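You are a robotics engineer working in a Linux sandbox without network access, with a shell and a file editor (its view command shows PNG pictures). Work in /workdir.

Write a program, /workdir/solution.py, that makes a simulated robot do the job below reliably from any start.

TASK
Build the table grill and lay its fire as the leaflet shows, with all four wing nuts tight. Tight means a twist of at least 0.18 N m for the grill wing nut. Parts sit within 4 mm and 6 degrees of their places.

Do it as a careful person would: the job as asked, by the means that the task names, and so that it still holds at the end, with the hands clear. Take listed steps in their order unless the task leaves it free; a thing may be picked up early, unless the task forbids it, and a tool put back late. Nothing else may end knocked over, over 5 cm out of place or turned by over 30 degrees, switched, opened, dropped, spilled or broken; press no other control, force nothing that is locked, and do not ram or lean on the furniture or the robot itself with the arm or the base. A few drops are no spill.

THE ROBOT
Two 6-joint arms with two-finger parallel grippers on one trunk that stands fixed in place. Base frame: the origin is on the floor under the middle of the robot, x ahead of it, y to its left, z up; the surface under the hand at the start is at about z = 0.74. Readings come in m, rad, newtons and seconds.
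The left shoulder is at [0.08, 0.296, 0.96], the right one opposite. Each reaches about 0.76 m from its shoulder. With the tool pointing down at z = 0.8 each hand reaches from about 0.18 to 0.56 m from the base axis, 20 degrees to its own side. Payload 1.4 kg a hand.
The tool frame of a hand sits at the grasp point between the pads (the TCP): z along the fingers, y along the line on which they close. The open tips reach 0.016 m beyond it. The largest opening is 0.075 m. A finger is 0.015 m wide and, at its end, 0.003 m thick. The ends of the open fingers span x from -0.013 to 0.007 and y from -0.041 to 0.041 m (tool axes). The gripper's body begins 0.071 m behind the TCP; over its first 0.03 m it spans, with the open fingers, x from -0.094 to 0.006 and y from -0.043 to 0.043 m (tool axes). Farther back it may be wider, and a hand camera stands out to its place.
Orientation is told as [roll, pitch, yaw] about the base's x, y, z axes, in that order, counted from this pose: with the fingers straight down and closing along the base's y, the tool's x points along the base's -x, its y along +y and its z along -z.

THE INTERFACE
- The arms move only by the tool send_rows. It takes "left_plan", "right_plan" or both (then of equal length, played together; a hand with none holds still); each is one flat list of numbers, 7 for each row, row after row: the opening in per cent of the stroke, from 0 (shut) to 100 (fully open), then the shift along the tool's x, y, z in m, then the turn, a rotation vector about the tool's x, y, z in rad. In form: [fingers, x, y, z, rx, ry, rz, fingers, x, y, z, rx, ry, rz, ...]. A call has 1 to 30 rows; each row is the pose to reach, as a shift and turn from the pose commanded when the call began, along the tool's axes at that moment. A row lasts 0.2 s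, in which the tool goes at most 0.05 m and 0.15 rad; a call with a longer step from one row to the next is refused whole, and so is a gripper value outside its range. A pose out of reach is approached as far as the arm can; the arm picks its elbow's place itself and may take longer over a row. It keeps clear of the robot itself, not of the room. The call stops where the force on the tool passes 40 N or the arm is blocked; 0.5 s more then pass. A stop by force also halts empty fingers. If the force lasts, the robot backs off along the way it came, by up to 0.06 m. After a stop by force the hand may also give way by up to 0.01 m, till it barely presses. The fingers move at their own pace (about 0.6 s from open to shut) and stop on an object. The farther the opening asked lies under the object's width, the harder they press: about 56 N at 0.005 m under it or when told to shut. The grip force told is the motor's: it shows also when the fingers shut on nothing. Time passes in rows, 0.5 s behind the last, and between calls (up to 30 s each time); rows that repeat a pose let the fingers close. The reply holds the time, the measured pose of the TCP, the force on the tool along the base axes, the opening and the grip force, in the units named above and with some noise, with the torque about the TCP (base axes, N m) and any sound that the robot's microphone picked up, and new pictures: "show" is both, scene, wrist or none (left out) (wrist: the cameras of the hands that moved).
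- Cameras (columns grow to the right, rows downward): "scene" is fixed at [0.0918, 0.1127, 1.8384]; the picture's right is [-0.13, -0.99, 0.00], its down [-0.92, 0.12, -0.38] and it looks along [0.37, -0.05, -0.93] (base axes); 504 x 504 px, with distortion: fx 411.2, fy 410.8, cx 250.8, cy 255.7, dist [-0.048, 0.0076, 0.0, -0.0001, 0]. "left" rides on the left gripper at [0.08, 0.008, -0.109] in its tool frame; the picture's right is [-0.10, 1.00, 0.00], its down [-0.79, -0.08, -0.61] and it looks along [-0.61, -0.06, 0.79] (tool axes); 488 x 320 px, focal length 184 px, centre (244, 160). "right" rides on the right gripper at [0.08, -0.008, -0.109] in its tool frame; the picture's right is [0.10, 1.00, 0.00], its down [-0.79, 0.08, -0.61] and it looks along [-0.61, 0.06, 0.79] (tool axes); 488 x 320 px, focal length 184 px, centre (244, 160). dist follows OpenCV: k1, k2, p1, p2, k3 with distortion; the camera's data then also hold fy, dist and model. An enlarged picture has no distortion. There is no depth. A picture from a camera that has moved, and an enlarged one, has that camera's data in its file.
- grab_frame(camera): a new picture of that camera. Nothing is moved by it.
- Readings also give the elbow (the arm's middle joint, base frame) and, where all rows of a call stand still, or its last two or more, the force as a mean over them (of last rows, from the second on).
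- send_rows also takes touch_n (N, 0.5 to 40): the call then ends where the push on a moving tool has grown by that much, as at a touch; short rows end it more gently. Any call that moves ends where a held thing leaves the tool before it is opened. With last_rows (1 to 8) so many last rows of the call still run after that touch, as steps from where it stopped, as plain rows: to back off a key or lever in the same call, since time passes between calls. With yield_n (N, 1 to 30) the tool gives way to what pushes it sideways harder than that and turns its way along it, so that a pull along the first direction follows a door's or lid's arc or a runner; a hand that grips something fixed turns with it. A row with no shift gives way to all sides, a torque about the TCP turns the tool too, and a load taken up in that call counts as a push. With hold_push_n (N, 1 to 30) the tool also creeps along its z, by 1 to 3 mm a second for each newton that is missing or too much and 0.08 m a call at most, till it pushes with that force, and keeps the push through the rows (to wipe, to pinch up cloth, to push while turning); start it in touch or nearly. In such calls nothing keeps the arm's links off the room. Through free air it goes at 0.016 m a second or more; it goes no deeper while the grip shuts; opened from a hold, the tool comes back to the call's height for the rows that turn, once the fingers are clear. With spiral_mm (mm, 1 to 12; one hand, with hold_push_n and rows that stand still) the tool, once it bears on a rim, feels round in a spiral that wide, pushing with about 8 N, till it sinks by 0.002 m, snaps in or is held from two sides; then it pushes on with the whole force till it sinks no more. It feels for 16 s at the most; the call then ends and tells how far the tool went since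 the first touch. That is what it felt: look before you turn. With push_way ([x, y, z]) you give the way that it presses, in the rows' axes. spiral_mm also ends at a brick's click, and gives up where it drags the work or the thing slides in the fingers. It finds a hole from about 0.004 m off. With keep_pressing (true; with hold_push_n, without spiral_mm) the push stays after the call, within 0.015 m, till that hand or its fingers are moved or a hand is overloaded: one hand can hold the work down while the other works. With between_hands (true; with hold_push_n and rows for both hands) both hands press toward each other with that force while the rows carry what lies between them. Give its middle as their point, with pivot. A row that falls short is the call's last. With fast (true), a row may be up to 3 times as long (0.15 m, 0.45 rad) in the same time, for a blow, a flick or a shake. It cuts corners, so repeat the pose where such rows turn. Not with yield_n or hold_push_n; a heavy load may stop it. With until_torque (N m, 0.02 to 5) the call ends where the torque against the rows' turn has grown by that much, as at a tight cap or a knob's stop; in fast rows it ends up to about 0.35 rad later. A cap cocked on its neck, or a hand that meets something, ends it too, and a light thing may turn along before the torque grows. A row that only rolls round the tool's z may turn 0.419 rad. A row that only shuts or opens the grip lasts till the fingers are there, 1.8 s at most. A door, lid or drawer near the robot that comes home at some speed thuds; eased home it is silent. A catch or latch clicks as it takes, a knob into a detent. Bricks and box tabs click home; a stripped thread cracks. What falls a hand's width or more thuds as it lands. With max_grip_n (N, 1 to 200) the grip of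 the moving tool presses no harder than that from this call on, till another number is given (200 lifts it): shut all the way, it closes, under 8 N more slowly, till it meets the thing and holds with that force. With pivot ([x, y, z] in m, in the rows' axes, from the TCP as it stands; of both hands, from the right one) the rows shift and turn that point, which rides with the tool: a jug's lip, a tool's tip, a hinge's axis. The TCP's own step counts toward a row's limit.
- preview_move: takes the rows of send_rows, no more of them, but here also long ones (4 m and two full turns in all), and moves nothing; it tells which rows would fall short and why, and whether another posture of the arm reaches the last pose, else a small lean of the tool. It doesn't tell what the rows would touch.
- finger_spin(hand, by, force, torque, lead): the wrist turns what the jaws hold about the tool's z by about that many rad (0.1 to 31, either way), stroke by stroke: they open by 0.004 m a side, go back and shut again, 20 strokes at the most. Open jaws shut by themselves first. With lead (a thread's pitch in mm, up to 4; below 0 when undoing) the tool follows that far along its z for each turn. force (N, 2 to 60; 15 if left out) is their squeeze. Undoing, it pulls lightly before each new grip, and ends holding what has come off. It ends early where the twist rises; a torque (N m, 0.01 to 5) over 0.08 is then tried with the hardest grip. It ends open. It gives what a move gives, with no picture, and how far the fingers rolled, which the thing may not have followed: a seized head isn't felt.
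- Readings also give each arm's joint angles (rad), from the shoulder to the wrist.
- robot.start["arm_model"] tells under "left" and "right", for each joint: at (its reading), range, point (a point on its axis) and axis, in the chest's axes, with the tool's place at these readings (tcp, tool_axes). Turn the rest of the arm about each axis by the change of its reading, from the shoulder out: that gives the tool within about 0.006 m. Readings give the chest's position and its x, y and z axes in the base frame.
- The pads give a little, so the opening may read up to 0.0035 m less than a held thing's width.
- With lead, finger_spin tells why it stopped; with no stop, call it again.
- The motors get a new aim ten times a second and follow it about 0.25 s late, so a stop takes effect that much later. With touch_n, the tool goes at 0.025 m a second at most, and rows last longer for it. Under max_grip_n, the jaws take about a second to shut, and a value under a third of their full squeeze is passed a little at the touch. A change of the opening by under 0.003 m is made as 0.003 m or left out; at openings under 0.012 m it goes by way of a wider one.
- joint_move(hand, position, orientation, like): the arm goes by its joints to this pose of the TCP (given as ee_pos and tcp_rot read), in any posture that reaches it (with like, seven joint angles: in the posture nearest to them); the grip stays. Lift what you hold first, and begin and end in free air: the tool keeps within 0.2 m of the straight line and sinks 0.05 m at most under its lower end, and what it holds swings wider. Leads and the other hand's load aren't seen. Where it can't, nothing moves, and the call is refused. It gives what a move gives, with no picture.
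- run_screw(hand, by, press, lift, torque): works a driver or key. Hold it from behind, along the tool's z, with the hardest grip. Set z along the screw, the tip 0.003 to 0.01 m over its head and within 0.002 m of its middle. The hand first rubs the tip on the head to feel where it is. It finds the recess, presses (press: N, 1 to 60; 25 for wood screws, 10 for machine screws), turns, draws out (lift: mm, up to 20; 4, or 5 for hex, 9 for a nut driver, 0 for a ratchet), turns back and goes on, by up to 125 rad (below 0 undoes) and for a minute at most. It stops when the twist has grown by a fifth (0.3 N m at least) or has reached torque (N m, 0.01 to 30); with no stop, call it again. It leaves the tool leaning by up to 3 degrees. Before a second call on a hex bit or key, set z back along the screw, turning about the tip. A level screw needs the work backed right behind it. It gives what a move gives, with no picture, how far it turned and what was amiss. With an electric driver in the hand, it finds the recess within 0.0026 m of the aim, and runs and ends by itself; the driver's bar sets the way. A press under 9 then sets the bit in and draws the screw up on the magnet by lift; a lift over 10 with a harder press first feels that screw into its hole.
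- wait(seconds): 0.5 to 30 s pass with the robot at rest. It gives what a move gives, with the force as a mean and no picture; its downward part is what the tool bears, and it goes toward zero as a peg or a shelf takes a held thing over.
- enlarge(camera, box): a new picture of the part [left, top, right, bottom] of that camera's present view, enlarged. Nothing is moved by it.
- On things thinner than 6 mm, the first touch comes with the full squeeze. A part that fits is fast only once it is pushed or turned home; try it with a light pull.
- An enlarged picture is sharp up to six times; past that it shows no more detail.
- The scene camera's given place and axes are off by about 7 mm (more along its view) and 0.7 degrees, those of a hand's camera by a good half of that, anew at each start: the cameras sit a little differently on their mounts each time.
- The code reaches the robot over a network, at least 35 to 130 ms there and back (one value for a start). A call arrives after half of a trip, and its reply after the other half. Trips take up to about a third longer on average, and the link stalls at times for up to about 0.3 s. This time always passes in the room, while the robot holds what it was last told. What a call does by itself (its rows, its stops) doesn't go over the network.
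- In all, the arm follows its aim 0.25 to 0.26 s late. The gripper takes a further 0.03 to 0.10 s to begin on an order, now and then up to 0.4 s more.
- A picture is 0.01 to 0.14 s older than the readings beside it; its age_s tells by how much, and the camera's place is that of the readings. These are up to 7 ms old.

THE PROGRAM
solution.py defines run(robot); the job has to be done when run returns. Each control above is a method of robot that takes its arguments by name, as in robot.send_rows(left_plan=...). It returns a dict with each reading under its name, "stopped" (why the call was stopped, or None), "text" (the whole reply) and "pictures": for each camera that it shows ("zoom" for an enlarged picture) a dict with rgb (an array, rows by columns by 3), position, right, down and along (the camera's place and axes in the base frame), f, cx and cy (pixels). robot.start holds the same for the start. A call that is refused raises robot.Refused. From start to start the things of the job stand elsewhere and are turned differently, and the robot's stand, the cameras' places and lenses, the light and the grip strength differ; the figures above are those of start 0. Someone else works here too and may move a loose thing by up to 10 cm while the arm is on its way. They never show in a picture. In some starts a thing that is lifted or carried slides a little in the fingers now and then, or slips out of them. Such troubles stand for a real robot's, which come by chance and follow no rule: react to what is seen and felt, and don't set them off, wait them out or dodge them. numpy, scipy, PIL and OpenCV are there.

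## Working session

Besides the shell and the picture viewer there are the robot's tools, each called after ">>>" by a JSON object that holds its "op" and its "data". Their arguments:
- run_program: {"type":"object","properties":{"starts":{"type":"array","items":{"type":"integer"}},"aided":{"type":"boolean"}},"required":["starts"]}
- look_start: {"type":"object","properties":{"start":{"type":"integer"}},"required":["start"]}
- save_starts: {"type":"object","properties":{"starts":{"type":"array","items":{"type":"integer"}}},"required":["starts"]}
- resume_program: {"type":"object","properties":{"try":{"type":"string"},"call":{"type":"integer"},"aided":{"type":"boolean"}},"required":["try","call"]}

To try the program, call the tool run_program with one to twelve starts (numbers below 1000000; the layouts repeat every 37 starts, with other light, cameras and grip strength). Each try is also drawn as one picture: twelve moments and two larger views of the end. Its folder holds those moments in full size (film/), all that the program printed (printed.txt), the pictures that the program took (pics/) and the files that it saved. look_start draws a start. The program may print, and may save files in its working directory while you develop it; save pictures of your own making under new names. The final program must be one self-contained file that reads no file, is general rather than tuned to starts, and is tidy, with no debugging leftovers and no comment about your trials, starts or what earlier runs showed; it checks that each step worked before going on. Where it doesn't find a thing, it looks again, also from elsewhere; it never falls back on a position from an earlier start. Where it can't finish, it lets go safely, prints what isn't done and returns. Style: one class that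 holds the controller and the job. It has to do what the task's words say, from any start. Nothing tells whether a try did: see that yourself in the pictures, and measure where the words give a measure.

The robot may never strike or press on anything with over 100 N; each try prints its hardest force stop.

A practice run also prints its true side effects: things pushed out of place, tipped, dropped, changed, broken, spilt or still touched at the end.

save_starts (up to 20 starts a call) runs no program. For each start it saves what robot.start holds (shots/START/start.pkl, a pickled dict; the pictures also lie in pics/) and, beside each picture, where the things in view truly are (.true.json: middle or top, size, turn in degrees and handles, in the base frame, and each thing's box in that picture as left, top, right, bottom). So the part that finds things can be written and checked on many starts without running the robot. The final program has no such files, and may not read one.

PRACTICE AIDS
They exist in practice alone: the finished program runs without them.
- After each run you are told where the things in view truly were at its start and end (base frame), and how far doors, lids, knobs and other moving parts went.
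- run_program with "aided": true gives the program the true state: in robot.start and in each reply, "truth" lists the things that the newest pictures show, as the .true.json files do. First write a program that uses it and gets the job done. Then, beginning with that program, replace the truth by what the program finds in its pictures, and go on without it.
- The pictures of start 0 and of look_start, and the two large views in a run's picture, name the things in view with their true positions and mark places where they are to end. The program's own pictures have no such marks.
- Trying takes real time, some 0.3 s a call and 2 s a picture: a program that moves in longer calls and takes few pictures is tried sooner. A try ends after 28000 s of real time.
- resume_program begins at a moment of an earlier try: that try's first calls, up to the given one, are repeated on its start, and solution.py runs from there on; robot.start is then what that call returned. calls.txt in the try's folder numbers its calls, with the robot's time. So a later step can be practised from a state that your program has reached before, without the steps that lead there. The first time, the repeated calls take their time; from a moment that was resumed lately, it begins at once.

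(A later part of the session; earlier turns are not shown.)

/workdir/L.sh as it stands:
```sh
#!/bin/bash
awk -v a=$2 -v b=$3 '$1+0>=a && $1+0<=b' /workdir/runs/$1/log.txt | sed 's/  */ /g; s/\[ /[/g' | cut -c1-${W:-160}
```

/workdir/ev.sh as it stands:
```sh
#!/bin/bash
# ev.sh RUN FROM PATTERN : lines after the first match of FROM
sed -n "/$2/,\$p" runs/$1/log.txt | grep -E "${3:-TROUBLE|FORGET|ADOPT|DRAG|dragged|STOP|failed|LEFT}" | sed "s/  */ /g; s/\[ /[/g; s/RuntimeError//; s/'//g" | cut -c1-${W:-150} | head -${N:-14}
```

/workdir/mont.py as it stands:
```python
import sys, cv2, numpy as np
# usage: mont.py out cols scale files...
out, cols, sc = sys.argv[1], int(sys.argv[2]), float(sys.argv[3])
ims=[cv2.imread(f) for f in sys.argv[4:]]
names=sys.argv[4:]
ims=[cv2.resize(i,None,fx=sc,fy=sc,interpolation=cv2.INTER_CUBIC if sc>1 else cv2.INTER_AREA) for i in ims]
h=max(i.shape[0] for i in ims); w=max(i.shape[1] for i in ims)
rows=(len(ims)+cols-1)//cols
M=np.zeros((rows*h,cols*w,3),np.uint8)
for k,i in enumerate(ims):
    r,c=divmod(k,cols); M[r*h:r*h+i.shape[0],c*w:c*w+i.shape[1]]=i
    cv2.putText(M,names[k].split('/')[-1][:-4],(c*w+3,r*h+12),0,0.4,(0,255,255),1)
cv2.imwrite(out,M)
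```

>>> {"op": "run_program", "data": {"starts": [16,24]}}

```text
start 16: the program ran to its end; ended at 182 s after 170 calls; force stops 0; side effects: none; picture: runs/054_start16/film.png
truly, at the start (base frame, m): grill foot plate middle [0.431, 0.071, 0.752], turned -86.0 degrees; ash pan middle [0.385, 0.446, 0.748], turned -112.0 degrees; grill leg middle [0.585, 0.231, 0.789], turned -90.0 degrees; grill leg middle [0.585, 0.187, 0.789], turned -90.0 degrees; grill leg middle [0.585, 0.143, 0.789], turned -90.0 degrees; grill leg middle [0.585, 0.099, 0.789], turned -90.0 degrees; fire bowl middle [0.637, 0.445, 0.762], turned -167.0 degrees; grill handle middle [0.295, 0.27, 0.747], turned 171.0 degrees; grill handle middle [0.281, -0.014, 0.747], turned 12.0 degrees; charcoal grate middle [0.674, -0.275, 0.747], turned -11.0 degrees; charcoal log middle [0.534, -0.164, 0.754], turned 18.0 degrees; charcoal log middle [0.647, -0.379, 0.754], turned -158.0 degrees; charcoal log middle [0.485, -0.363, 0.754], turned -168.0 degrees; wood-wool firelighter middle [0.387, -0.287, 0.755], turned -124.0 degrees; wood-wool firelighter middle [0.282, -0.222, 0.755], turned -43.0 degrees; cooking rack middle [0.412, -0.154, 0.759], turned 96.0 degrees
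truly, at the end (base frame, m): grill foot plate middle [0.431, 0.071, 0.752], turned -86.0 degrees; ash pan middle [0.385, 0.446, 0.748], turned -112.0 degrees; grill leg middle [0.585, 0.231, 0.789], turned -90.0 degrees; grill leg middle [0.585, 0.187, 0.789], turned -90.0 degrees; grill leg middle [0.585, 0.143, 0.789], turned -90.0 degrees; grill leg middle [0.585, 0.099, 0.789], turned -90.0 degrees; fire bowl middle [0.637, 0.445, 0.762], turned -167.0 degrees; grill handle middle [0.295, 0.27, 0.747], turned 171.0 degrees; grill handle middle [0.281, -0.014, 0.747], turned 12.0 degrees; charcoal grate middle [0.631, -0.278, 0.747], turned -10.0 degrees; charcoal log middle [0.534, -0.164, 0.754], turned 18.0 degrees; charcoal log middle [0.594, -0.377, 0.754], turned -158.0 degrees; charcoal log middle [0.485, -0.363, 0.754], turned -168.0 degrees; wood-wool firelighter middle [0.387, -0.287, 0.755], turned -124.0 degrees; wood-wool firelighter middle [0.282, -0.222, 0.755], turned -43.0 degrees; cooking rack middle [0.412, -0.154, 0.759], turned 96.0 degrees

start 24: the program ran to its end; ended at 264 s after 234 calls; force stops 0; side effects: none; picture: runs/054_start24/film.png
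truly, at the start (base frame, m): grill foot plate middle [0.37, 0.103, 0.752], turned -89.0 degrees; ash pan middle [0.295, 0.389, 0.748], turned -94.0 degrees; grill leg middle [0.535, 0.181, 0.789], turned -90.0 degrees; grill leg middle [0.535, 0.137, 0.789], turned -90.0 degrees; grill leg middle [0.535, 0.093, 0.789], turned -90.0 degrees; grill leg middle [0.535, 0.049, 0.789], turned -90.0 degrees; fire bowl middle [0.584, 0.444, 0.762], turned 141.0 degrees; grill handle middle [0.245, 0.066, 0.747], turned -3.0 degrees; grill handle middle [0.239, -0.091, 0.747], turned 23.0 degrees; charcoal grate middle [0.676, -0.394, 0.747], turned -174.0 degrees; charcoal log middle [0.584, -0.26, 0.754], turned 63.0 degrees; charcoal log middle [0.245, -0.265, 0.754], turned 122.0 degrees; charcoal log middle [0.54, -0.343, 0.754], turned 62.0 degrees; wood-wool firelighter middle [0.446, -0.448, 0.755], turned -114.0 degrees; wood-wool firelighter middle [0.457, -0.079, 0.755], turned -138.0 degrees; cooking rack middle [0.416, -0.232, 0.759], turned -70.0 degrees
truly, at the end (base frame, m): grill foot plate middle [0.37, 0.103, 0.752], turned -89.0 degrees; ash pan middle [0.295, 0.389, 0.748], turned -94.0 degrees; grill leg middle [0.535, 0.181, 0.789], turned -90.0 degrees; grill leg middle [0.535, 0.137, 0.789], turned -90.0 degrees; grill leg middle [0.535, 0.093, 0.789], turned -90.0 degrees; grill leg middle [0.535, 0.049, 0.789], turned -90.0 degrees; fire bowl middle [0.584, 0.444, 0.762], turned 141.0 degrees; grill handle middle [0.245, 0.066, 0.747], turned -3.0 degrees; grill handle middle [0.239, -0.091, 0.747], turned 23.0 degrees; charcoal grate middle [0.645, -0.389, 0.747], turned -175.0 degrees; charcoal log middle [0.553, -0.263, 0.754], turned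 63.0 degrees; charcoal log middle [0.245, -0.265, 0.754], turned 122.0 degrees; charcoal log middle [0.538, -0.342, 0.754], turned 62.0 degrees; wood-wool firelighter middle [0.446, -0.448, 0.755], turned -114.0 degrees; wood-wool firelighter middle [0.457, -0.079, 0.755], turned -138.0 degrees; cooking rack middle [0.416, -0.232, 0.759], turned -70.0 degrees
```

```bash
cd /workdir; grep -hE "TRIAL|STOP|Error" runs/054_start*/log.txt | sed "s/  */ /g"| cut -c1-110
```

```text
73 94s TRIAL grate (0, 0, 5) 0.6 0 12 hand 17 z -2 part 14 score 0.63 ([8.8, 0.3, 10.4], [-0.09, -0.3, -0.04])
90 109s TRIAL grate (0, 0, 5) 0.5 1.6 12 hand 14 z -7 part 13 score 0.70 ([9.3, 0.9, 9.6], [0.01, -0.24, 0.01]
107 120s TRIAL grate (0, 0, 5) 0.5 1.6 7 hand 14 z -5 part 9 score 0.69 ([8.4, 1.0, 4.9], [0.09, 0.01, -0.03])
122 134s TRIAL grate (0, 0, 5) 0.5 0 7 hand 15 z -6 part 7 score 0.67 ([8.2, 0.6, 4.5], [-0.04, -0.18, -0.03])
122 134s TRIAL no reach (0, 0, 5) 0.2 1.5707963267948966
134 145s TRIAL log (0, 0, 27.7) 0.6 0 9 hand 49 z -31 part 9 score 0.78 ([2.7, 0.0, 7.6], [-0.01, -0.05, -0.03
146 158s TRIAL log (0, 0, 27.7) 0.5 1.6 9 hand 12 z -5 part 16 score 0.78 ([7.3, 0.1, 7.0], [-0.01, -0.23, 0.0
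158 169s TRIAL log (0, 0, 27.7) 0.5 1.6 7 hand 10 z -5 part 14 score 0.79 ([7.4, -0.5, 5.0], [-0.01, -0.14, 0.
170 182s TRIAL log (0, 0, 27.7) 0.5 0 7 hand 13 z -7 part 13 score 0.73 ([7.6, -0.3, 6.3], [-0.03, -0.13, 0.02
145 174s TRIAL grate (0, 0, 5) 0.6 0 12 hand 17 z -2 part 13 score 0.61 ([11.9, -3.8, 10.6], [0.05, -0.02, 0.1
158 188s TRIAL grate (0, 0, 5) 0.5 1.6 12 hand 17 z -6 part 11 score 0.52 ([8.3, -0.2, 10.3], [0.08, -0.12, 0.
171 199s TRIAL grate (0, 0, 5) 0.5 1.6 7 hand 15 z -5 part 6 score 0.60 ([11.2, -1.6, 4.5], [0.05, 0.07, -0.01
186 214s TRIAL grate (0, 0, 5) 0.5 0 7 hand 18 z -4 part 5 score 0.64 ([7.8, -0.1, 6.0], [-0.06, -0.16, -0.04]
186 214s TRIAL no reach (0, 0, 5) 0.2 1.5707963267948966
198 226s TRIAL log (0, 0, 27.7) 0.6 0 9 hand 16 z -7 part 8 score 0.72 ([9.1, 0.7, 7.9], [-0.06, 0.05, -0.06])
210 239s TRIAL log (0, 0, 27.7) 0.5 1.6 9 hand 15 z -6 part 7 score 0.79 ([5.5, -1.1, 7.4], [0.11, -0.08, 0.11
222 250s TRIAL log (0, 0, 27.7) 0.5 1.6 7 hand 12 z -5 part 6 score 0.77 ([6.2, 0.1, 5.6], [0.06, -0.14, 0.06]
234 264s TRIAL log (0, 0, 27.7) 0.5 0 7 hand 11 z -4 part 9 score 0.72 ([6.2, -0.4, 6.0], [-0.06, -0.08, -0.01
```

```bash
cd /workdir && sed -n '1,30p' src/1_geometry.py; sed -n '/^def depth\|^def clearance\|^def hidden\|^def outside/,/^$/p' src/1_geometry.py; grep -n "^def " src/1_geometry.py
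```

```text
"""Builds the table grill and lays its fire.

Every part has a small solid model. The cameras find the parts by fitting the models' edges, and one Kalman
filter holds the parts' poses together with the errors of the arms and the cameras. Each part is then taken
with a grip that is free of collisions at both ends, steered over its seat by sight, set in and checked.
"""
from contextlib import suppress
from functools import cache
from itertools import islice, product
from types import SimpleNamespace as Bag

import cv2
import numpy as np
from scipy.linalg import block_diag
from scipy.spatial import ConvexHull
from scipy.spatial.transform import Rotation

MM = 0.001
PI = np.pi
TABLE = 0.74
UP = np.array([0.0, 0.0, 1.0])


# ---------------------------------------------------------------- poses

def pose(position=(0, 0, 0), turn=(0, 0, 0)):
    """A 4x4 pose from a position and a rotation vector or matrix."""
    T = np.eye(4)
    turn = np.asarray(turn, float)
    T[:3, :3] = turn if turn.ndim == 2 else cv2.Rodrigues(turn)[0]
def depth_in(planes, points):
    """How deep each point lies in a union of convex solids (negative outside)."""
    return -(np.tensordot(points, planes[..., :3], (1, 2)) + planes[..., 3]).max(2).min(1)

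def clearance(body, points, far=0.03):
    """How far the nearest of the points (in the body's frame) lies outside the body, at most far."""
    near = points[((points > body.low - far) & (points < body.high + far)).all(1)]
    return min(far, -depth_in(body.planes, near).max()) if len(near) else far

def hidden(body, eye, points, margin=-0.00015):
    """Which points the body, grown by the margin, hides from the eye (all in its frame)."""
    rays = (points - eye).astype(np.float32)
    result = np.zeros(len(points), bool)
    with np.errstate(divide="ignore", invalid="ignore"):
        ends = np.sort([(body.low - 0.004 - eye) / rays, (body.high + 0.004 - eye) / rays], axis=0)
        near = np.flatnonzero(ends[0].max(1) < np.minimum(ends[1].min(1), 1))
        if not len(near):
            return result
        rate = np.tensordot(body.planes[..., :3].astype(np.float32), rays[near], (2, 1))
        meet = (margin - body.planes[..., 3] - body.planes[..., :3] @ eye)[..., None].astype(np.float32) / rate
    enter = np.where(rate < 0, meet, 0).max(1)
    leave = np.where(rate >= 0, meet, 1).min(1)
    result[near] = (enter < np.minimum(leave, 1)).any(0)
    return result
26:def pose(position=(0, 0, 0), turn=(0, 0, 0)):
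35:def flat(x, y, z, yaw=0.0):
39:def inv(T):
43:def apply(T, points):
47:def rotvec(T):
51:def step(v):
56:def unstep(T):
60:def carry(T):
66:def raised(T, height):
70:def yaw_of(T):
74:def wrap(angle, period=2 * PI):
78:def norm(v):
82:def spread_of(shift, turn):
89:def prism(outline, low, high, axis=2):
95:def block(x, y, z):
101:def ring(radius, centre=(0, 0), sides=16):
106:def mirrored(solids, *axes):
112:def walls(half_x, half_y, thick, z, centre=(0, 0)):
119:def depth_in(planes, points):
124:def shape(solids, holes=(), spacing=1.5):
170:def clearance(body, points, far=0.03):
176:def hidden(body, eye, points, margin=-0.00015):
```

```bash
cd /workdir && N=44 W=135 ./ev.sh 052_start10 "DONE leg" "TROUBLE|FORGET|ADOPT|DRAG|dragged|STOP|failed|PLAN (bowl|grate|log|ligh)"
```

```text
464 418s PLAN bowl 12 left cost 3.6 seat table pad [0. 48.5 28. ] tilt 30 yaws -19 -90 23 23 lean 0.00 from [663.2 372.5]
502 442s PLAN bowl 12 left cost 0.4 seat [0. 0.] pad [0. -48.5 28. ] tilt 8 yaws 90 -90 23 23 lean 0.00 from [423.8 283.3]
520 456s FORGET bowl 12 [428.8 284.6 783.9]
520 456s TROUBLE bowl (the bowl slipped out of the fingers) [shift_on, mount, take, take, withdraw, move, move, drive, send, send, call
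529 466s ADOPT bowl [431.8 285.5 740.9] up 1.0
533 470s PLAN bowl 34 left cost 1.4 seat [0. 0.] pad [0. -48.5 28. ] tilt 7 yaws 89 -90 23 23 lean 0.00 from [431.9 285.6]
665 544s set_in failed (the bowl does not go home)
1218 1180s STOP stopped in row 3 (left hand): the held thing left the tool; the commanded pose is now the measured one
1504 1598s PLAN grate 14 right cost 5.9 seat [0. 0.] pad [0. 18. 12.3] tilt 30 yaws -22 0 50 45 lean 0.00 from [659.3 -265.9]
1554 1635s set_in failed (the grate is not seen in the fingers)
1591 1653s set_in failed (the grate is not seen in the fingers)
1591 1653s TROUBLE grate (the grate is not seen in the fingers) [shift_on, mount, set_in, set_in, lower, lower, sight]
1600 1666s PLAN grate 14 left cost 2.9 seat [0. 0.] pad [0. 18. 12.3] tilt 15 yaws -30 0 50 50 lean 0.00 from [343.5 131.2]
1605 1682s FORGET grate 14 [343.5 131.2 740. ]
1605 1682s TROUBLE grate (the grate is not where it was) [shift_on, mount, take, take, approach]
1613 1689s ADOPT grate [365.6 224.1 739.1] up 1.0
1613 1689s PLAN grate 35 left cost 2.9 seat [0. 0.] pad [0. 18. 12.3] tilt 15 yaws -29 0 45 50 lean 0.00 from [366.5 224.2]
1678 1746s PLAN log 27 right cost 3.2 seat [0. 0.] pad [0. 0. 15.] tilt 22 yaws 79 90 70 63 lean 0.00 from [533.3 -397.3]
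1734 1786s PLAN log 26 right cost 0.9 seat [52. 0.] pad [0. 0. 15.] tilt 15 yaws -104 90 70 63 lean 0.00 from [337.9 -492.8]
1773 1823s PLAN log 25 right cost 1.4 seat table pad [0. 0. 15.] tilt 15 yaws 33 0 70 70 lean 0.00 from [561.2 -481.3]
1797 1852s PLAN log 25 left cost 0.9 seat [-52. 0.] pad [0. 0. 15.] tilt 15 yaws 0 -90 70 63 lean 0.00 from [336.1 -5. ]
1832 1883s set_in failed (the log does not go home)
1846 1898s set_in failed (the grill is not where it was)
1846 1898s TROUBLE log (the grill is not where it was) [shift_on, mount, set_in, set_in]
1855 1918s PLAN log 25 left cost 1.5 seat [-52. 0.] pad [0. 0. 15.] tilt 8 yaws -0 -90 70 63 lean 0.00 from [340.9 -0.6]
1877 1943s set_in failed (the grill is not where it was)
1879 1951s set_in failed (the left arm cannot reach its aim)
1879 1951s TROUBLE log (the left arm cannot reach its aim) [shift_on, mount, set_in, set_in, travel]
1887 1965s PLAN log 25 right cost 0.0 seat table pad [0. 0. 15.] tilt 0 yaws 0 30 70 70 lean 0.00 from [342. -0.3]
1905 1992s PLAN log 25 left cost 0.9 seat [-52. 0.] pad [0. 0. 15.] tilt 15 yaws 30 -90 70 63 lean 0.00 from [339.9 0.1]
1928 2028s set_in failed (the grill is not where it was)
1943 2054s set_in failed (the grill is not where it was)
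1943 2054s TROUBLE log (the grill is not where it was) [shift_on, mount, set_in, set_in]
1952 2074s PLAN log 25 left cost 0.9 seat [-52. 0.] pad [0. 0. 15.] tilt 15 yaws -0 -90 70 63 lean 0.00 from [340.2 -0.7]
1990 2099s PLAN lighter 32 right cost 0.0 seat table pad [0. 0. 24.] tilt 0 yaws 8 -0 38 38 lean 0.00 from [346.8 -309.9]
2009 2132s PLAN lighter 33 right cost 1.9 seat [26. 0.] pad [0. 0. 24.] tilt 22 yaws -112 90 38 31 lean 0.00 from [465.6 -457. ]
2058 2172s PLAN lighter 32 left cost 1.3 seat [-26. 0.] pad [0. 0. 24.] tilt -7 yaws -60 75 38 26 lean 0.00 from [338.2 -2.2]
2101 2209s set_in failed (the lighter does not go home)
2133 2224s set_in failed (the lighter does not go home)
2133 2224s TROUBLE lighter (the lighter does not go home) [shift_on, mount, set_in, set_in]
2141 2238s PLAN lighter 32 left cost 1.3 seat [-26. 0.] pad [0. 0. 24.] tilt -7 yaws -30 75 38 26 lean 0.00 from [341.4 239.8]
```

```bash
cd /workdir && ./L.sh 052_start10 1520 1560 | grep -v nudge | cut -c1-100; echo; ./L.sh 052_start10 1806 1846 | grep -v nudge | cut -c1-100;  python3 mont.py v/b.jpg 3 0.7 runs/052_start10/o/15{1,2,3,4,5}*.jpg 2>/dev/null; ls runs/052_start10/o | awk -F. '($1>1515 && $1<1556)||($1>1805&&$1<1850)' | tr '\n' ' '
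```

```text
1521 1619s see grate 14 0.63 762 [0.2 0.9 -0. -10.3 -2.4 4. ] m0.9
1521 1619s held [2.6 0.1 0.5 -4.1 2.6 -2.2] w36.5
1523 1623s anchor moved [-0.6 -0.8 -4.1]
1527 1623s see grate 14 0.66 768 [-0.1 0.3 0.2 0.2 0.7 -1. ] m0.8
1527 1623s see plate 10 0.47 1717 [0.4 0.5 -1.1 1.6 -1.4 -3.3] m1.2
1527 1623s see bowl 34 0.67 494 [0.3 -0.8 0.8 -0.1 0.5 -0.3] m2.1
1532 1625s see grate 14 0.64 751 [-0.1 0.2 0.1 0.4 0.3 -0.4] m0.5
1532 1625s see plate 10 0.51 1836 [1.5 1.5 -0.4 0.4 0.7 -4. ] m1.8
1532 1625s see bowl 34 0.72 470 [0. -0.4 0.4 -0.7 0.5 0.1] m1.3
1539 1628s see grate 14 0.65 766 [-0.1 0.2 0.1 0.3 -0.3 0.3] m0.5
1539 1628s see plate 10 0.51 1810 [0.1 0.1 0.4 -0.1 0.5 0.8] m0.8
1539 1628s see bowl 34 0.69 472 [0. -0.4 0.4 -0.3 0.2 0.2] m1.2
1544 1630s see grate 14 0.60 539 [0. 0.3 0.2 -1.7 -0.5 0.4] m0.8
1544 1630s see plate 10 0.55 1899 [0.5 0.4 -0.4 0.9 -0.6 -0.6] m0.9
1544 1630s see bowl 34 0.82 583 [0.1 -0.3 0.2 0.8 -0.3 -0.1] m1.0
1544 1630s lower [0. 0. 36.] -> [-1.3 -0.2 36.7 6. 5. 2.4] F-2 
1549 1633s see grate 14 0.64 146 [0. -0. -0. -1. -0.8 0.3] m0.2
1549 1633s see plate 10 0.56 1790 [-1. -0.4 -0.4 1.2 -0.2 1.9] m1.1
1549 1633s see bowl 34 0.84 552 [-0.3 -0.5 0.1 0.5 -0.2 0.4] m1.5
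1549 1633s lower [0. 0. 8.] -> [-0.9 -0.3 8.5 3.3 4.2 -0. ] F-2 
1554 1635s see grate 14 0.00 0 [0. 0. 0. 0. 0. 0.] m0.0
1554 1635s see grate 14 0.27 128 [1.5 2.7 -1.3 21.7 -25.8 16.5] m1.7
1554 1635s see plate 10 0.56 1625 [-0.2 -0.3 -0.3 0.5 -0.7 1.2] m0.8
1554 1635s see bowl 34 0.86 521 [-0.3 -0.5 0.1 0.4 -0.1 0.4] m1.6
1554 1635s set_in failed RuntimeError('the grate is not seen in the fingers')

1810 1870s see log 25 0.60 160 [-0.4 -0. 0.2 -2.5 32.3 -3.4] m0.6
1810 1870s held [0. -0. -1.4 6.5 95.3 2.7] w49.6
1816 1876s see log 25 0.61 156 [-0.3 0.3 0.4 8.8 -1.5 9.1] m0.3
1816 1876s see plate 10 0.46 1165 [-0.5 0.8 0.7 4.6 3.9 2.7] m1.6
1816 1876s see grate 35 0.54 81 [-0.2 -0.1 0.2 -0.1 -0. 0.1] m0.8
1821 1878s see log 25 0.60 129 [-2.4 0.6 1.6 -11.3 1.3 -8.2] m1.1
1821 1878s see plate 10 0.45 1219 [0.9 -0.8 -0.4 2.1 5.7 -1.7] m2.1
1821 1878s see grate 35 0.51 47 [-0. -0.1 0. -0.1 0.1 -0. ] m0.2
1827 1880s see log 25 0.51 91 [-0.3 0. 0.2 2.5 4.8 0.9] m0.4
1827 1880s see plate 10 0.46 1175 [-0.1 0.5 0.6 1.9 -0.2 0.5] m0.6
1827 1880s see grate 35 0.53 42 [-0. -0.1 0. 0. 0.1 0.1] m0.2
1832 1883s see log 25 0.82 72 [-0.3 -0.1 0.2 -1.1 13.7 -2.4] m0.9
1832 1883s see plate 10 0.50 1201 [1. -0.4 0.6 1. -2.3 -2.2] m1.1
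1832 1883s see grate 35 0.50 43 [-0.1 0. 0.1 -0. 0.1 -0.1] m0.3
1832 1883s lower [0. 0. 1.] -> [0.5 4.5 3.1 28.3 -1.3 3.7] F2 
1832 1883s set_in failed RuntimeError('the log does not go home')
1839 1886s see log 25 0.62 162 [2.5 -0.2 -1.6 2.1 -16.4 -2.3] m0.9
1839 1886s see plate 10 0.45 1138 [-1.8 2. 0.7 3.5 1.8 5.5] m1.8
1839 1886s see grate 35 0.53 57 [0.7 -1.6 0.6 -3.2 0.6 2.2] m1.1
1846 1898s see plate 10 0.60 1842 [-0. 0.2 -0.2 2. 1.6 0.8] m0.7
1846 1898s set_in failed RuntimeError('the grill is not where it was')
1846 1898s TROUBLE log RuntimeError('the grill is not where it was') ['shift_on', 'mount', 'set_in',
1521.jpg 1527.jpg 1532.jpg 1539.jpg 1544.jpg 1549.jpg 1554.jpg 1810.jpg 1816.jpg 1821.jpg 1827.jpg 1832.jpg 1839.jpg 1846.jpg 
```

```bash
cd /workdir; wc src/*; cat src/7_plan.py
```

```text
   190   1007   7398 src/1_geometry.py
   128   1377   8625 src/2_parts.py
   303   2174  16321 src/3_vision.py
   178   1308   8847 src/4_arm.py
   401   2403  21348 src/5_job.py
   171   1108   9825 src/6_find.py
   192   1415  11627 src/7_plan.py
   485   2818  25025 src/8_work.py
   135    565   8927 src/dev_base.py
     5     19    321 src/dev_cal.py
     4     23    677 src/dev_show.py
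    23     69   1623 src/dev_x1.py
    23     68    916 src/dev_x10.py
    29    102   2135 src/dev_x11.py
    19     64   1334 src/dev_x2.py
     3     10    168 src/dev_x3.py
    20     58    978 src/dev_x4.py
    18     47   1065 src/dev_x5.py
    15     78    899 src/dev_x6.py
    27     93   1585 src/dev_x7.py
     3      8    102 src/dev_x8.py
    12     42    752 src/dev_x9.py
  2384  14856 130498 total
    # ------------------------------------------------------------ planning

    def loose(self, name):
        return [part for part in self.all(name) if part.seat is None]

    def seats(self, name):
        """The free seats of a kind of part as poses on the foot plate, each in all the turns that will do."""
        base = self.all("bowl")[0].seat @ flat(0, 0, -0.026) if name == "shield" else np.eye(4)
        taken = [part.seat for part in self.all(name) if part.seat is not None]
        spots = [base @ pose(np.array(spot) * MM) for spot in KINDS[name].seats]
        spots = [spot for spot in spots if all(norm((spot - other)[:3, 3]) > 0.01 for other in taken)]
        if name == "bowl" and spots:  # its pockets go to the back unless the arms can hardly work there
            back, front = sorted(turns_of("plate", spots[0]), key=lambda spot: -(self.plate.place @ spot)[0, 1])
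            spots = [back if self.shield_cost(back) < self.shield_cost(front) + 4 else front]
        return [turns_of(name, spot) for spot in spots]

    def guides(self, name, seat):
        """The parts that decide where exactly a seat is."""
        if name in ("bowl", "handle", "nut"):
            reach = 0.2 if name == "bowl" else 0.06
            return [leg for leg in self.all("leg") if norm((leg.seat - seat)[:2, 3]) < reach]
        return self.all({"pan": "", "leg": "", "log": "grate", "lighter": "grate"}.get(name, "bowl"))

    def goal(self, name, seat):
        """A seat's pose in the room."""
        guides, shift = self.guides(name, seat), np.eye(4)
        if name in ("bowl", "handle", "nut"):
            due, found = [np.array([apply(getattr(leg, field), STUD_TIP) for leg in guides]) * (1, 1, 0)
                          for field in ("seat", "place")]
            arms = due - due.mean(0)
            yaw = np.cross(arms, found - found.mean(0))[:, 2].sum() / max((arms ** 2).sum(), 1e-9)
            shift = flat(*found.mean(0), yaw) @ pose(-due.mean(0))
        elif guides:
            shift = guides[0].place @ inv(guides[0].seat)
        return self.where(self.plate) @ shift @ seat

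    def strain(self, arm, tools, lift):
        """What it costs to work at these tool poses; infinite if they, or the poses above, are out of reach."""
        room = np.minimum(leeway(self.posture(arm, tools)), leeway(self.posture(arm, raised(tools, lift))))
        sight = PAD - arm.mount[:3, 3]
        tilt, slant = [np.arccos((-tools[..., 2, :3] @ way).clip(-1, 1)) for way in (UP, sight / norm(sight))]
        cost = (tilt / 0.6) ** 2 + 4 * (slant - 0.7).clip(0) ** 2 + 5 * (0.25 - room).clip(0)
        return np.where((room > 0.035) & (tilt < 1.15), cost, np.inf)

    @staticmethod
    def best_opening(tool, width, cloud, lift):
        """The most room that the open hand has on its way down to a pose, and the opening that gives it."""
        choices = []
        for opening in np.minimum(width + np.array([0.02, 0.013, 0.008]), STROKE):
            room = 0.006
            for height in np.linspace(0, lift, 4):
                if room > 0:
                    room = min(room, hand_clearance(raised(tool, height), opening, cloud, far=0.006))
            choices.append((room, opening))
            if room > 0.0055:
                break
        return max(choices)

    def plan(self, part, goals, lift, start=None, limit=np.inf, checks=150, known=None):
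        """The cheapest way to take a part and bring it to one of these poses with one grip, if there is one."""
        takes, holds, widths, costs = grips_of(part.kind)
        start = self.where(part) if start is None else start
        picks, places = start @ takes, np.array(goals)[:, None] @ holds
        totals = np.array([costs + self.distrust(arm, picks) + self.strain(arm, picks, HOVER)
                           + 1.5 * self.strain(arm, places, lift) for arm in self.arms])
        others, best, known = self.cloud(part), None, {} if known is None else known
        checks += len(known)

        def room(tool, width, at, height):
            key = tuple(np.r_[tool.ravel(), width].round(4))
            if key not in known:
                near = others[norm(others - tool[:3, 3]) < 0.26]
                known[key] = self.best_opening(tool, width, np.vstack([near, apply(at, part.body.cloud)]), height)
            return known[key]

        for index in np.argsort(totals, axis=None):
            side, goal, grip = np.unravel_index(index, totals.shape)
            cost = totals[side, goal, grip]
            if cost >= limit or len(known) > checks:
                break
            first, opening = room(picks[grip], widths[grip], start, HOVER)
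            if first > 0.001:
                second, release = room(places[goal, grip], widths[grip], goals[goal], lift)
                cost += 300 * ((0.005 - np.array([first, second])).clip(0)).sum()
                if second > 0.001 and cost < limit:
                    limit, best = cost, Bag(arm=self.arms[side], part=part, goal=goal, take=takes[grip], cost=cost,
                                            hold=holds[grip], width=widths[grip], opening=opening, release=release)
        return best

    def distrust(self, arm, tools):
        """The cost of these tool poses for being like the ones that have led to trouble."""
        return sum(np.exp(-((tools - tool) ** 2 * (5, 5, 5, 1000)).sum((-1, -2)))
                   for other, tool in self.tried if other is arm)

    def shield_cost(self, seat):
        """What it costs to bring the wind shield to the pockets of a bowl on this seat."""
        goal = self.goal("bowl", seat) @ pose(np.subtract(KINDS["shield"].seats[0], KINDS["bowl"].seats[0]) * MM)
        plans = [self.plan(part, turns_of("shield", goal), 0.04) for part in self.all("shield")]
        return sum(plan.cost if plan else 99 for plan in plans)

    def plan_step(self, name):
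        """The plan for the hardest of a kind's free seats, with the part that suits it best."""
        plans = []
        for seats in self.seats(name):
            goals, best = [self.goal(name, seat) for seat in seats], None
            for part in self.loose(name):
                best = self.plan(part, goals, KINDS[name].lead * MM + 0.02, limit=best.cost if best else np.inf) or best
            if best:
                best.seat = seats[best.goal]
                plans.append(best)
        return max(plans, key=lambda plan: plan.cost, default=None)

    def free_spots(self, part):
        """Upright poses for a part with room round them, the handiest first. The grate may lie across the bowl."""
        if part.kind == "grate":
            yield from (self.where(self.all("bowl")[0]) @ flat(x, 0, 0.045, PI / 2) for x in (0, 0.025, -0.025))
        table = ConvexHull(self.sites).equations
        points = np.mgrid[0.24:0.56:0.02, -0.4:0.5:0.02].reshape(2, -1).T
        points = points[(points @ table[:, :2].T + table[:, 2]).max(1) < -0.3 * part.body.high[0]]
        cloud, used = self.cloud(part), []
        for point in points[np.argsort(norm((points - (0.34, 0)) * (1.5, 1)))]:
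            if all(norm(point - other) > 0.05 for other in used):
                near = cloud[norm(cloud[:, :2] - point) < 0.18] * (1, 1, 0) + (0, 0, TABLE + 0.002)
                for yaw in np.arange(0, KINDS[part.kind].period - 0.01, PI / 6):
                    spot = flat(*point, TABLE, yaw)
                    if (abs(apply(inv(spot), near))[:, :2] - part.body.high[:2]).max(1).min(initial=1) > 0.02:
                        used.append(point)
                        yield spot

    def plan_relay(self, name, direct):
        """The plan to set a part down from where it goes home much better than by the direct plan, if there is one."""
        seats = turns_of(name, direct.seat) if direct else sum(self.seats(name), [])
        goals = [self.goal(name, seat) for seat in seats]
        best, limit = None, direct.cost - 1.5 if direct else np.inf
        for part in self.loose(name) if limit > 0.5 and name != "shield" else ():
            known = {}
            alone = self.plan(part, [self.where(part)], 0, known=known) or self.where(part)[2, 2] < 0.9
            for spot in islice(self.free_spots(part), 72 if alone else 0):
                spots = turns_of(name, spot)
                first = len(known) < 700 and self.plan(part, spots, 0.025, None, limit / 0.3, 30, known)
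                rest = first and limit - 0.3 * first.cost
                second = first and self.plan(part, goals, KINDS[name].lead * MM + 0.02, spot, rest, 30, known)
                if second:
                    best, limit, first.spot = first, second.cost + 0.3 * first.cost - 0.3, spots[first.goal]
        return best

    def shifts(self, part):
        """Shifts that bring a part nearer to an arm, away from the trunk or clear of the rest, the best first."""
        start, choices = self.where(part), []
        others = self.cloud(part, *self.all("trunk")) * (1, 1, 0) + (0, 0, TABLE + 0.003)
        fixed = self.cloud(*(thing for thing in self.things if thing.kind in ORDER and not thing.parent))

        def awkward(place):
            room = max(clearance(part.body, apply(inv(place), others)), 0)
            return max(self.distance(place[:3, 3]) - 0.44, 0) + 3 * max(0.232 - place[0, 3], 0) - room, room

        before, first_room = awkward(start)
        for way in ring(1.0):
            toll = 0
            for length in np.arange(0.01, 0.16, 0.01):
                shift = np.r_[way * length, 0]
                if clearance(part.body, apply(inv(pose(shift) @ start), fixed)) < 0.003:
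                    break
                after, room = awkward(pose(shift) @ start)
                toll = toll if room >= min(first_room, 0.002) else 0.2
                if after < before - 0.012:
                    choices.append((after + toll + 0.1 * length, shift))
        return [shift for _, shift in sorted(choices, key=lambda choice: choice[0])]

    def plan_drag(self, part):
        """The arm, the tool's pose on a part (in its frame) and the shift with which to draw it to a handier place."""
        start, others, own = self.where(part), self.cloud(part), self.cloud()
        points = apply(start, np.reshape(KINDS[part.kind].presses, (-1, 3)) * MM)
        if start[2, 2] < 0.99:
            points = [np.r_[self.corners(part).mean(0)[:2], apply(start, part.body.cloud)[:, 2].max()]]
        choices = []
        for arm, point in product(self.arms, points):
            ways = np.arctan2(*(point - arm.foot[:3, 3])[1::-1]), PI
            for way, lean, roll in product(ways, (0, 0.2, 0.4, 0.6, 0.8, 0.9, 1.0), np.arange(4) * PI / 2):
                tool = pressing(point, way, lean, roll)
                room = leeway(self.posture(arm, np.array([raised(tool, 0.025), tool]))).min()
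                if room > 0.04:
                    cost = lean ** 2 + 3 * max(0.25 - room, 0) + 5 * norm((point - start[:3, 3])[:2])
                    choices.append((cost + self.distrust(arm, tool), arm, tool))
        choices = [(arm, tool) for _, arm, tool in sorted(choices, key=lambda choice: choice[0])[:150]
                   if hand_clearance(raised(tool, 0.004), 0, own) > 0.002]
        for shift, (arm, tool) in product(self.shifts(part)[:40], choices[:12]):
            tools = [pose(shift * share) @ tool for share in np.linspace(0, 1, 5)]
            if leeway(self.posture(arm, np.array(tools))).min() > 0.04:
                if all(hand_clearance(raised(tool, 0.002), 0, others) > 0.002 for tool in tools):
                    return Bag(arm=arm, part=part, take=inv(start) @ tool, shift=shift, opening=0)
        return None
```

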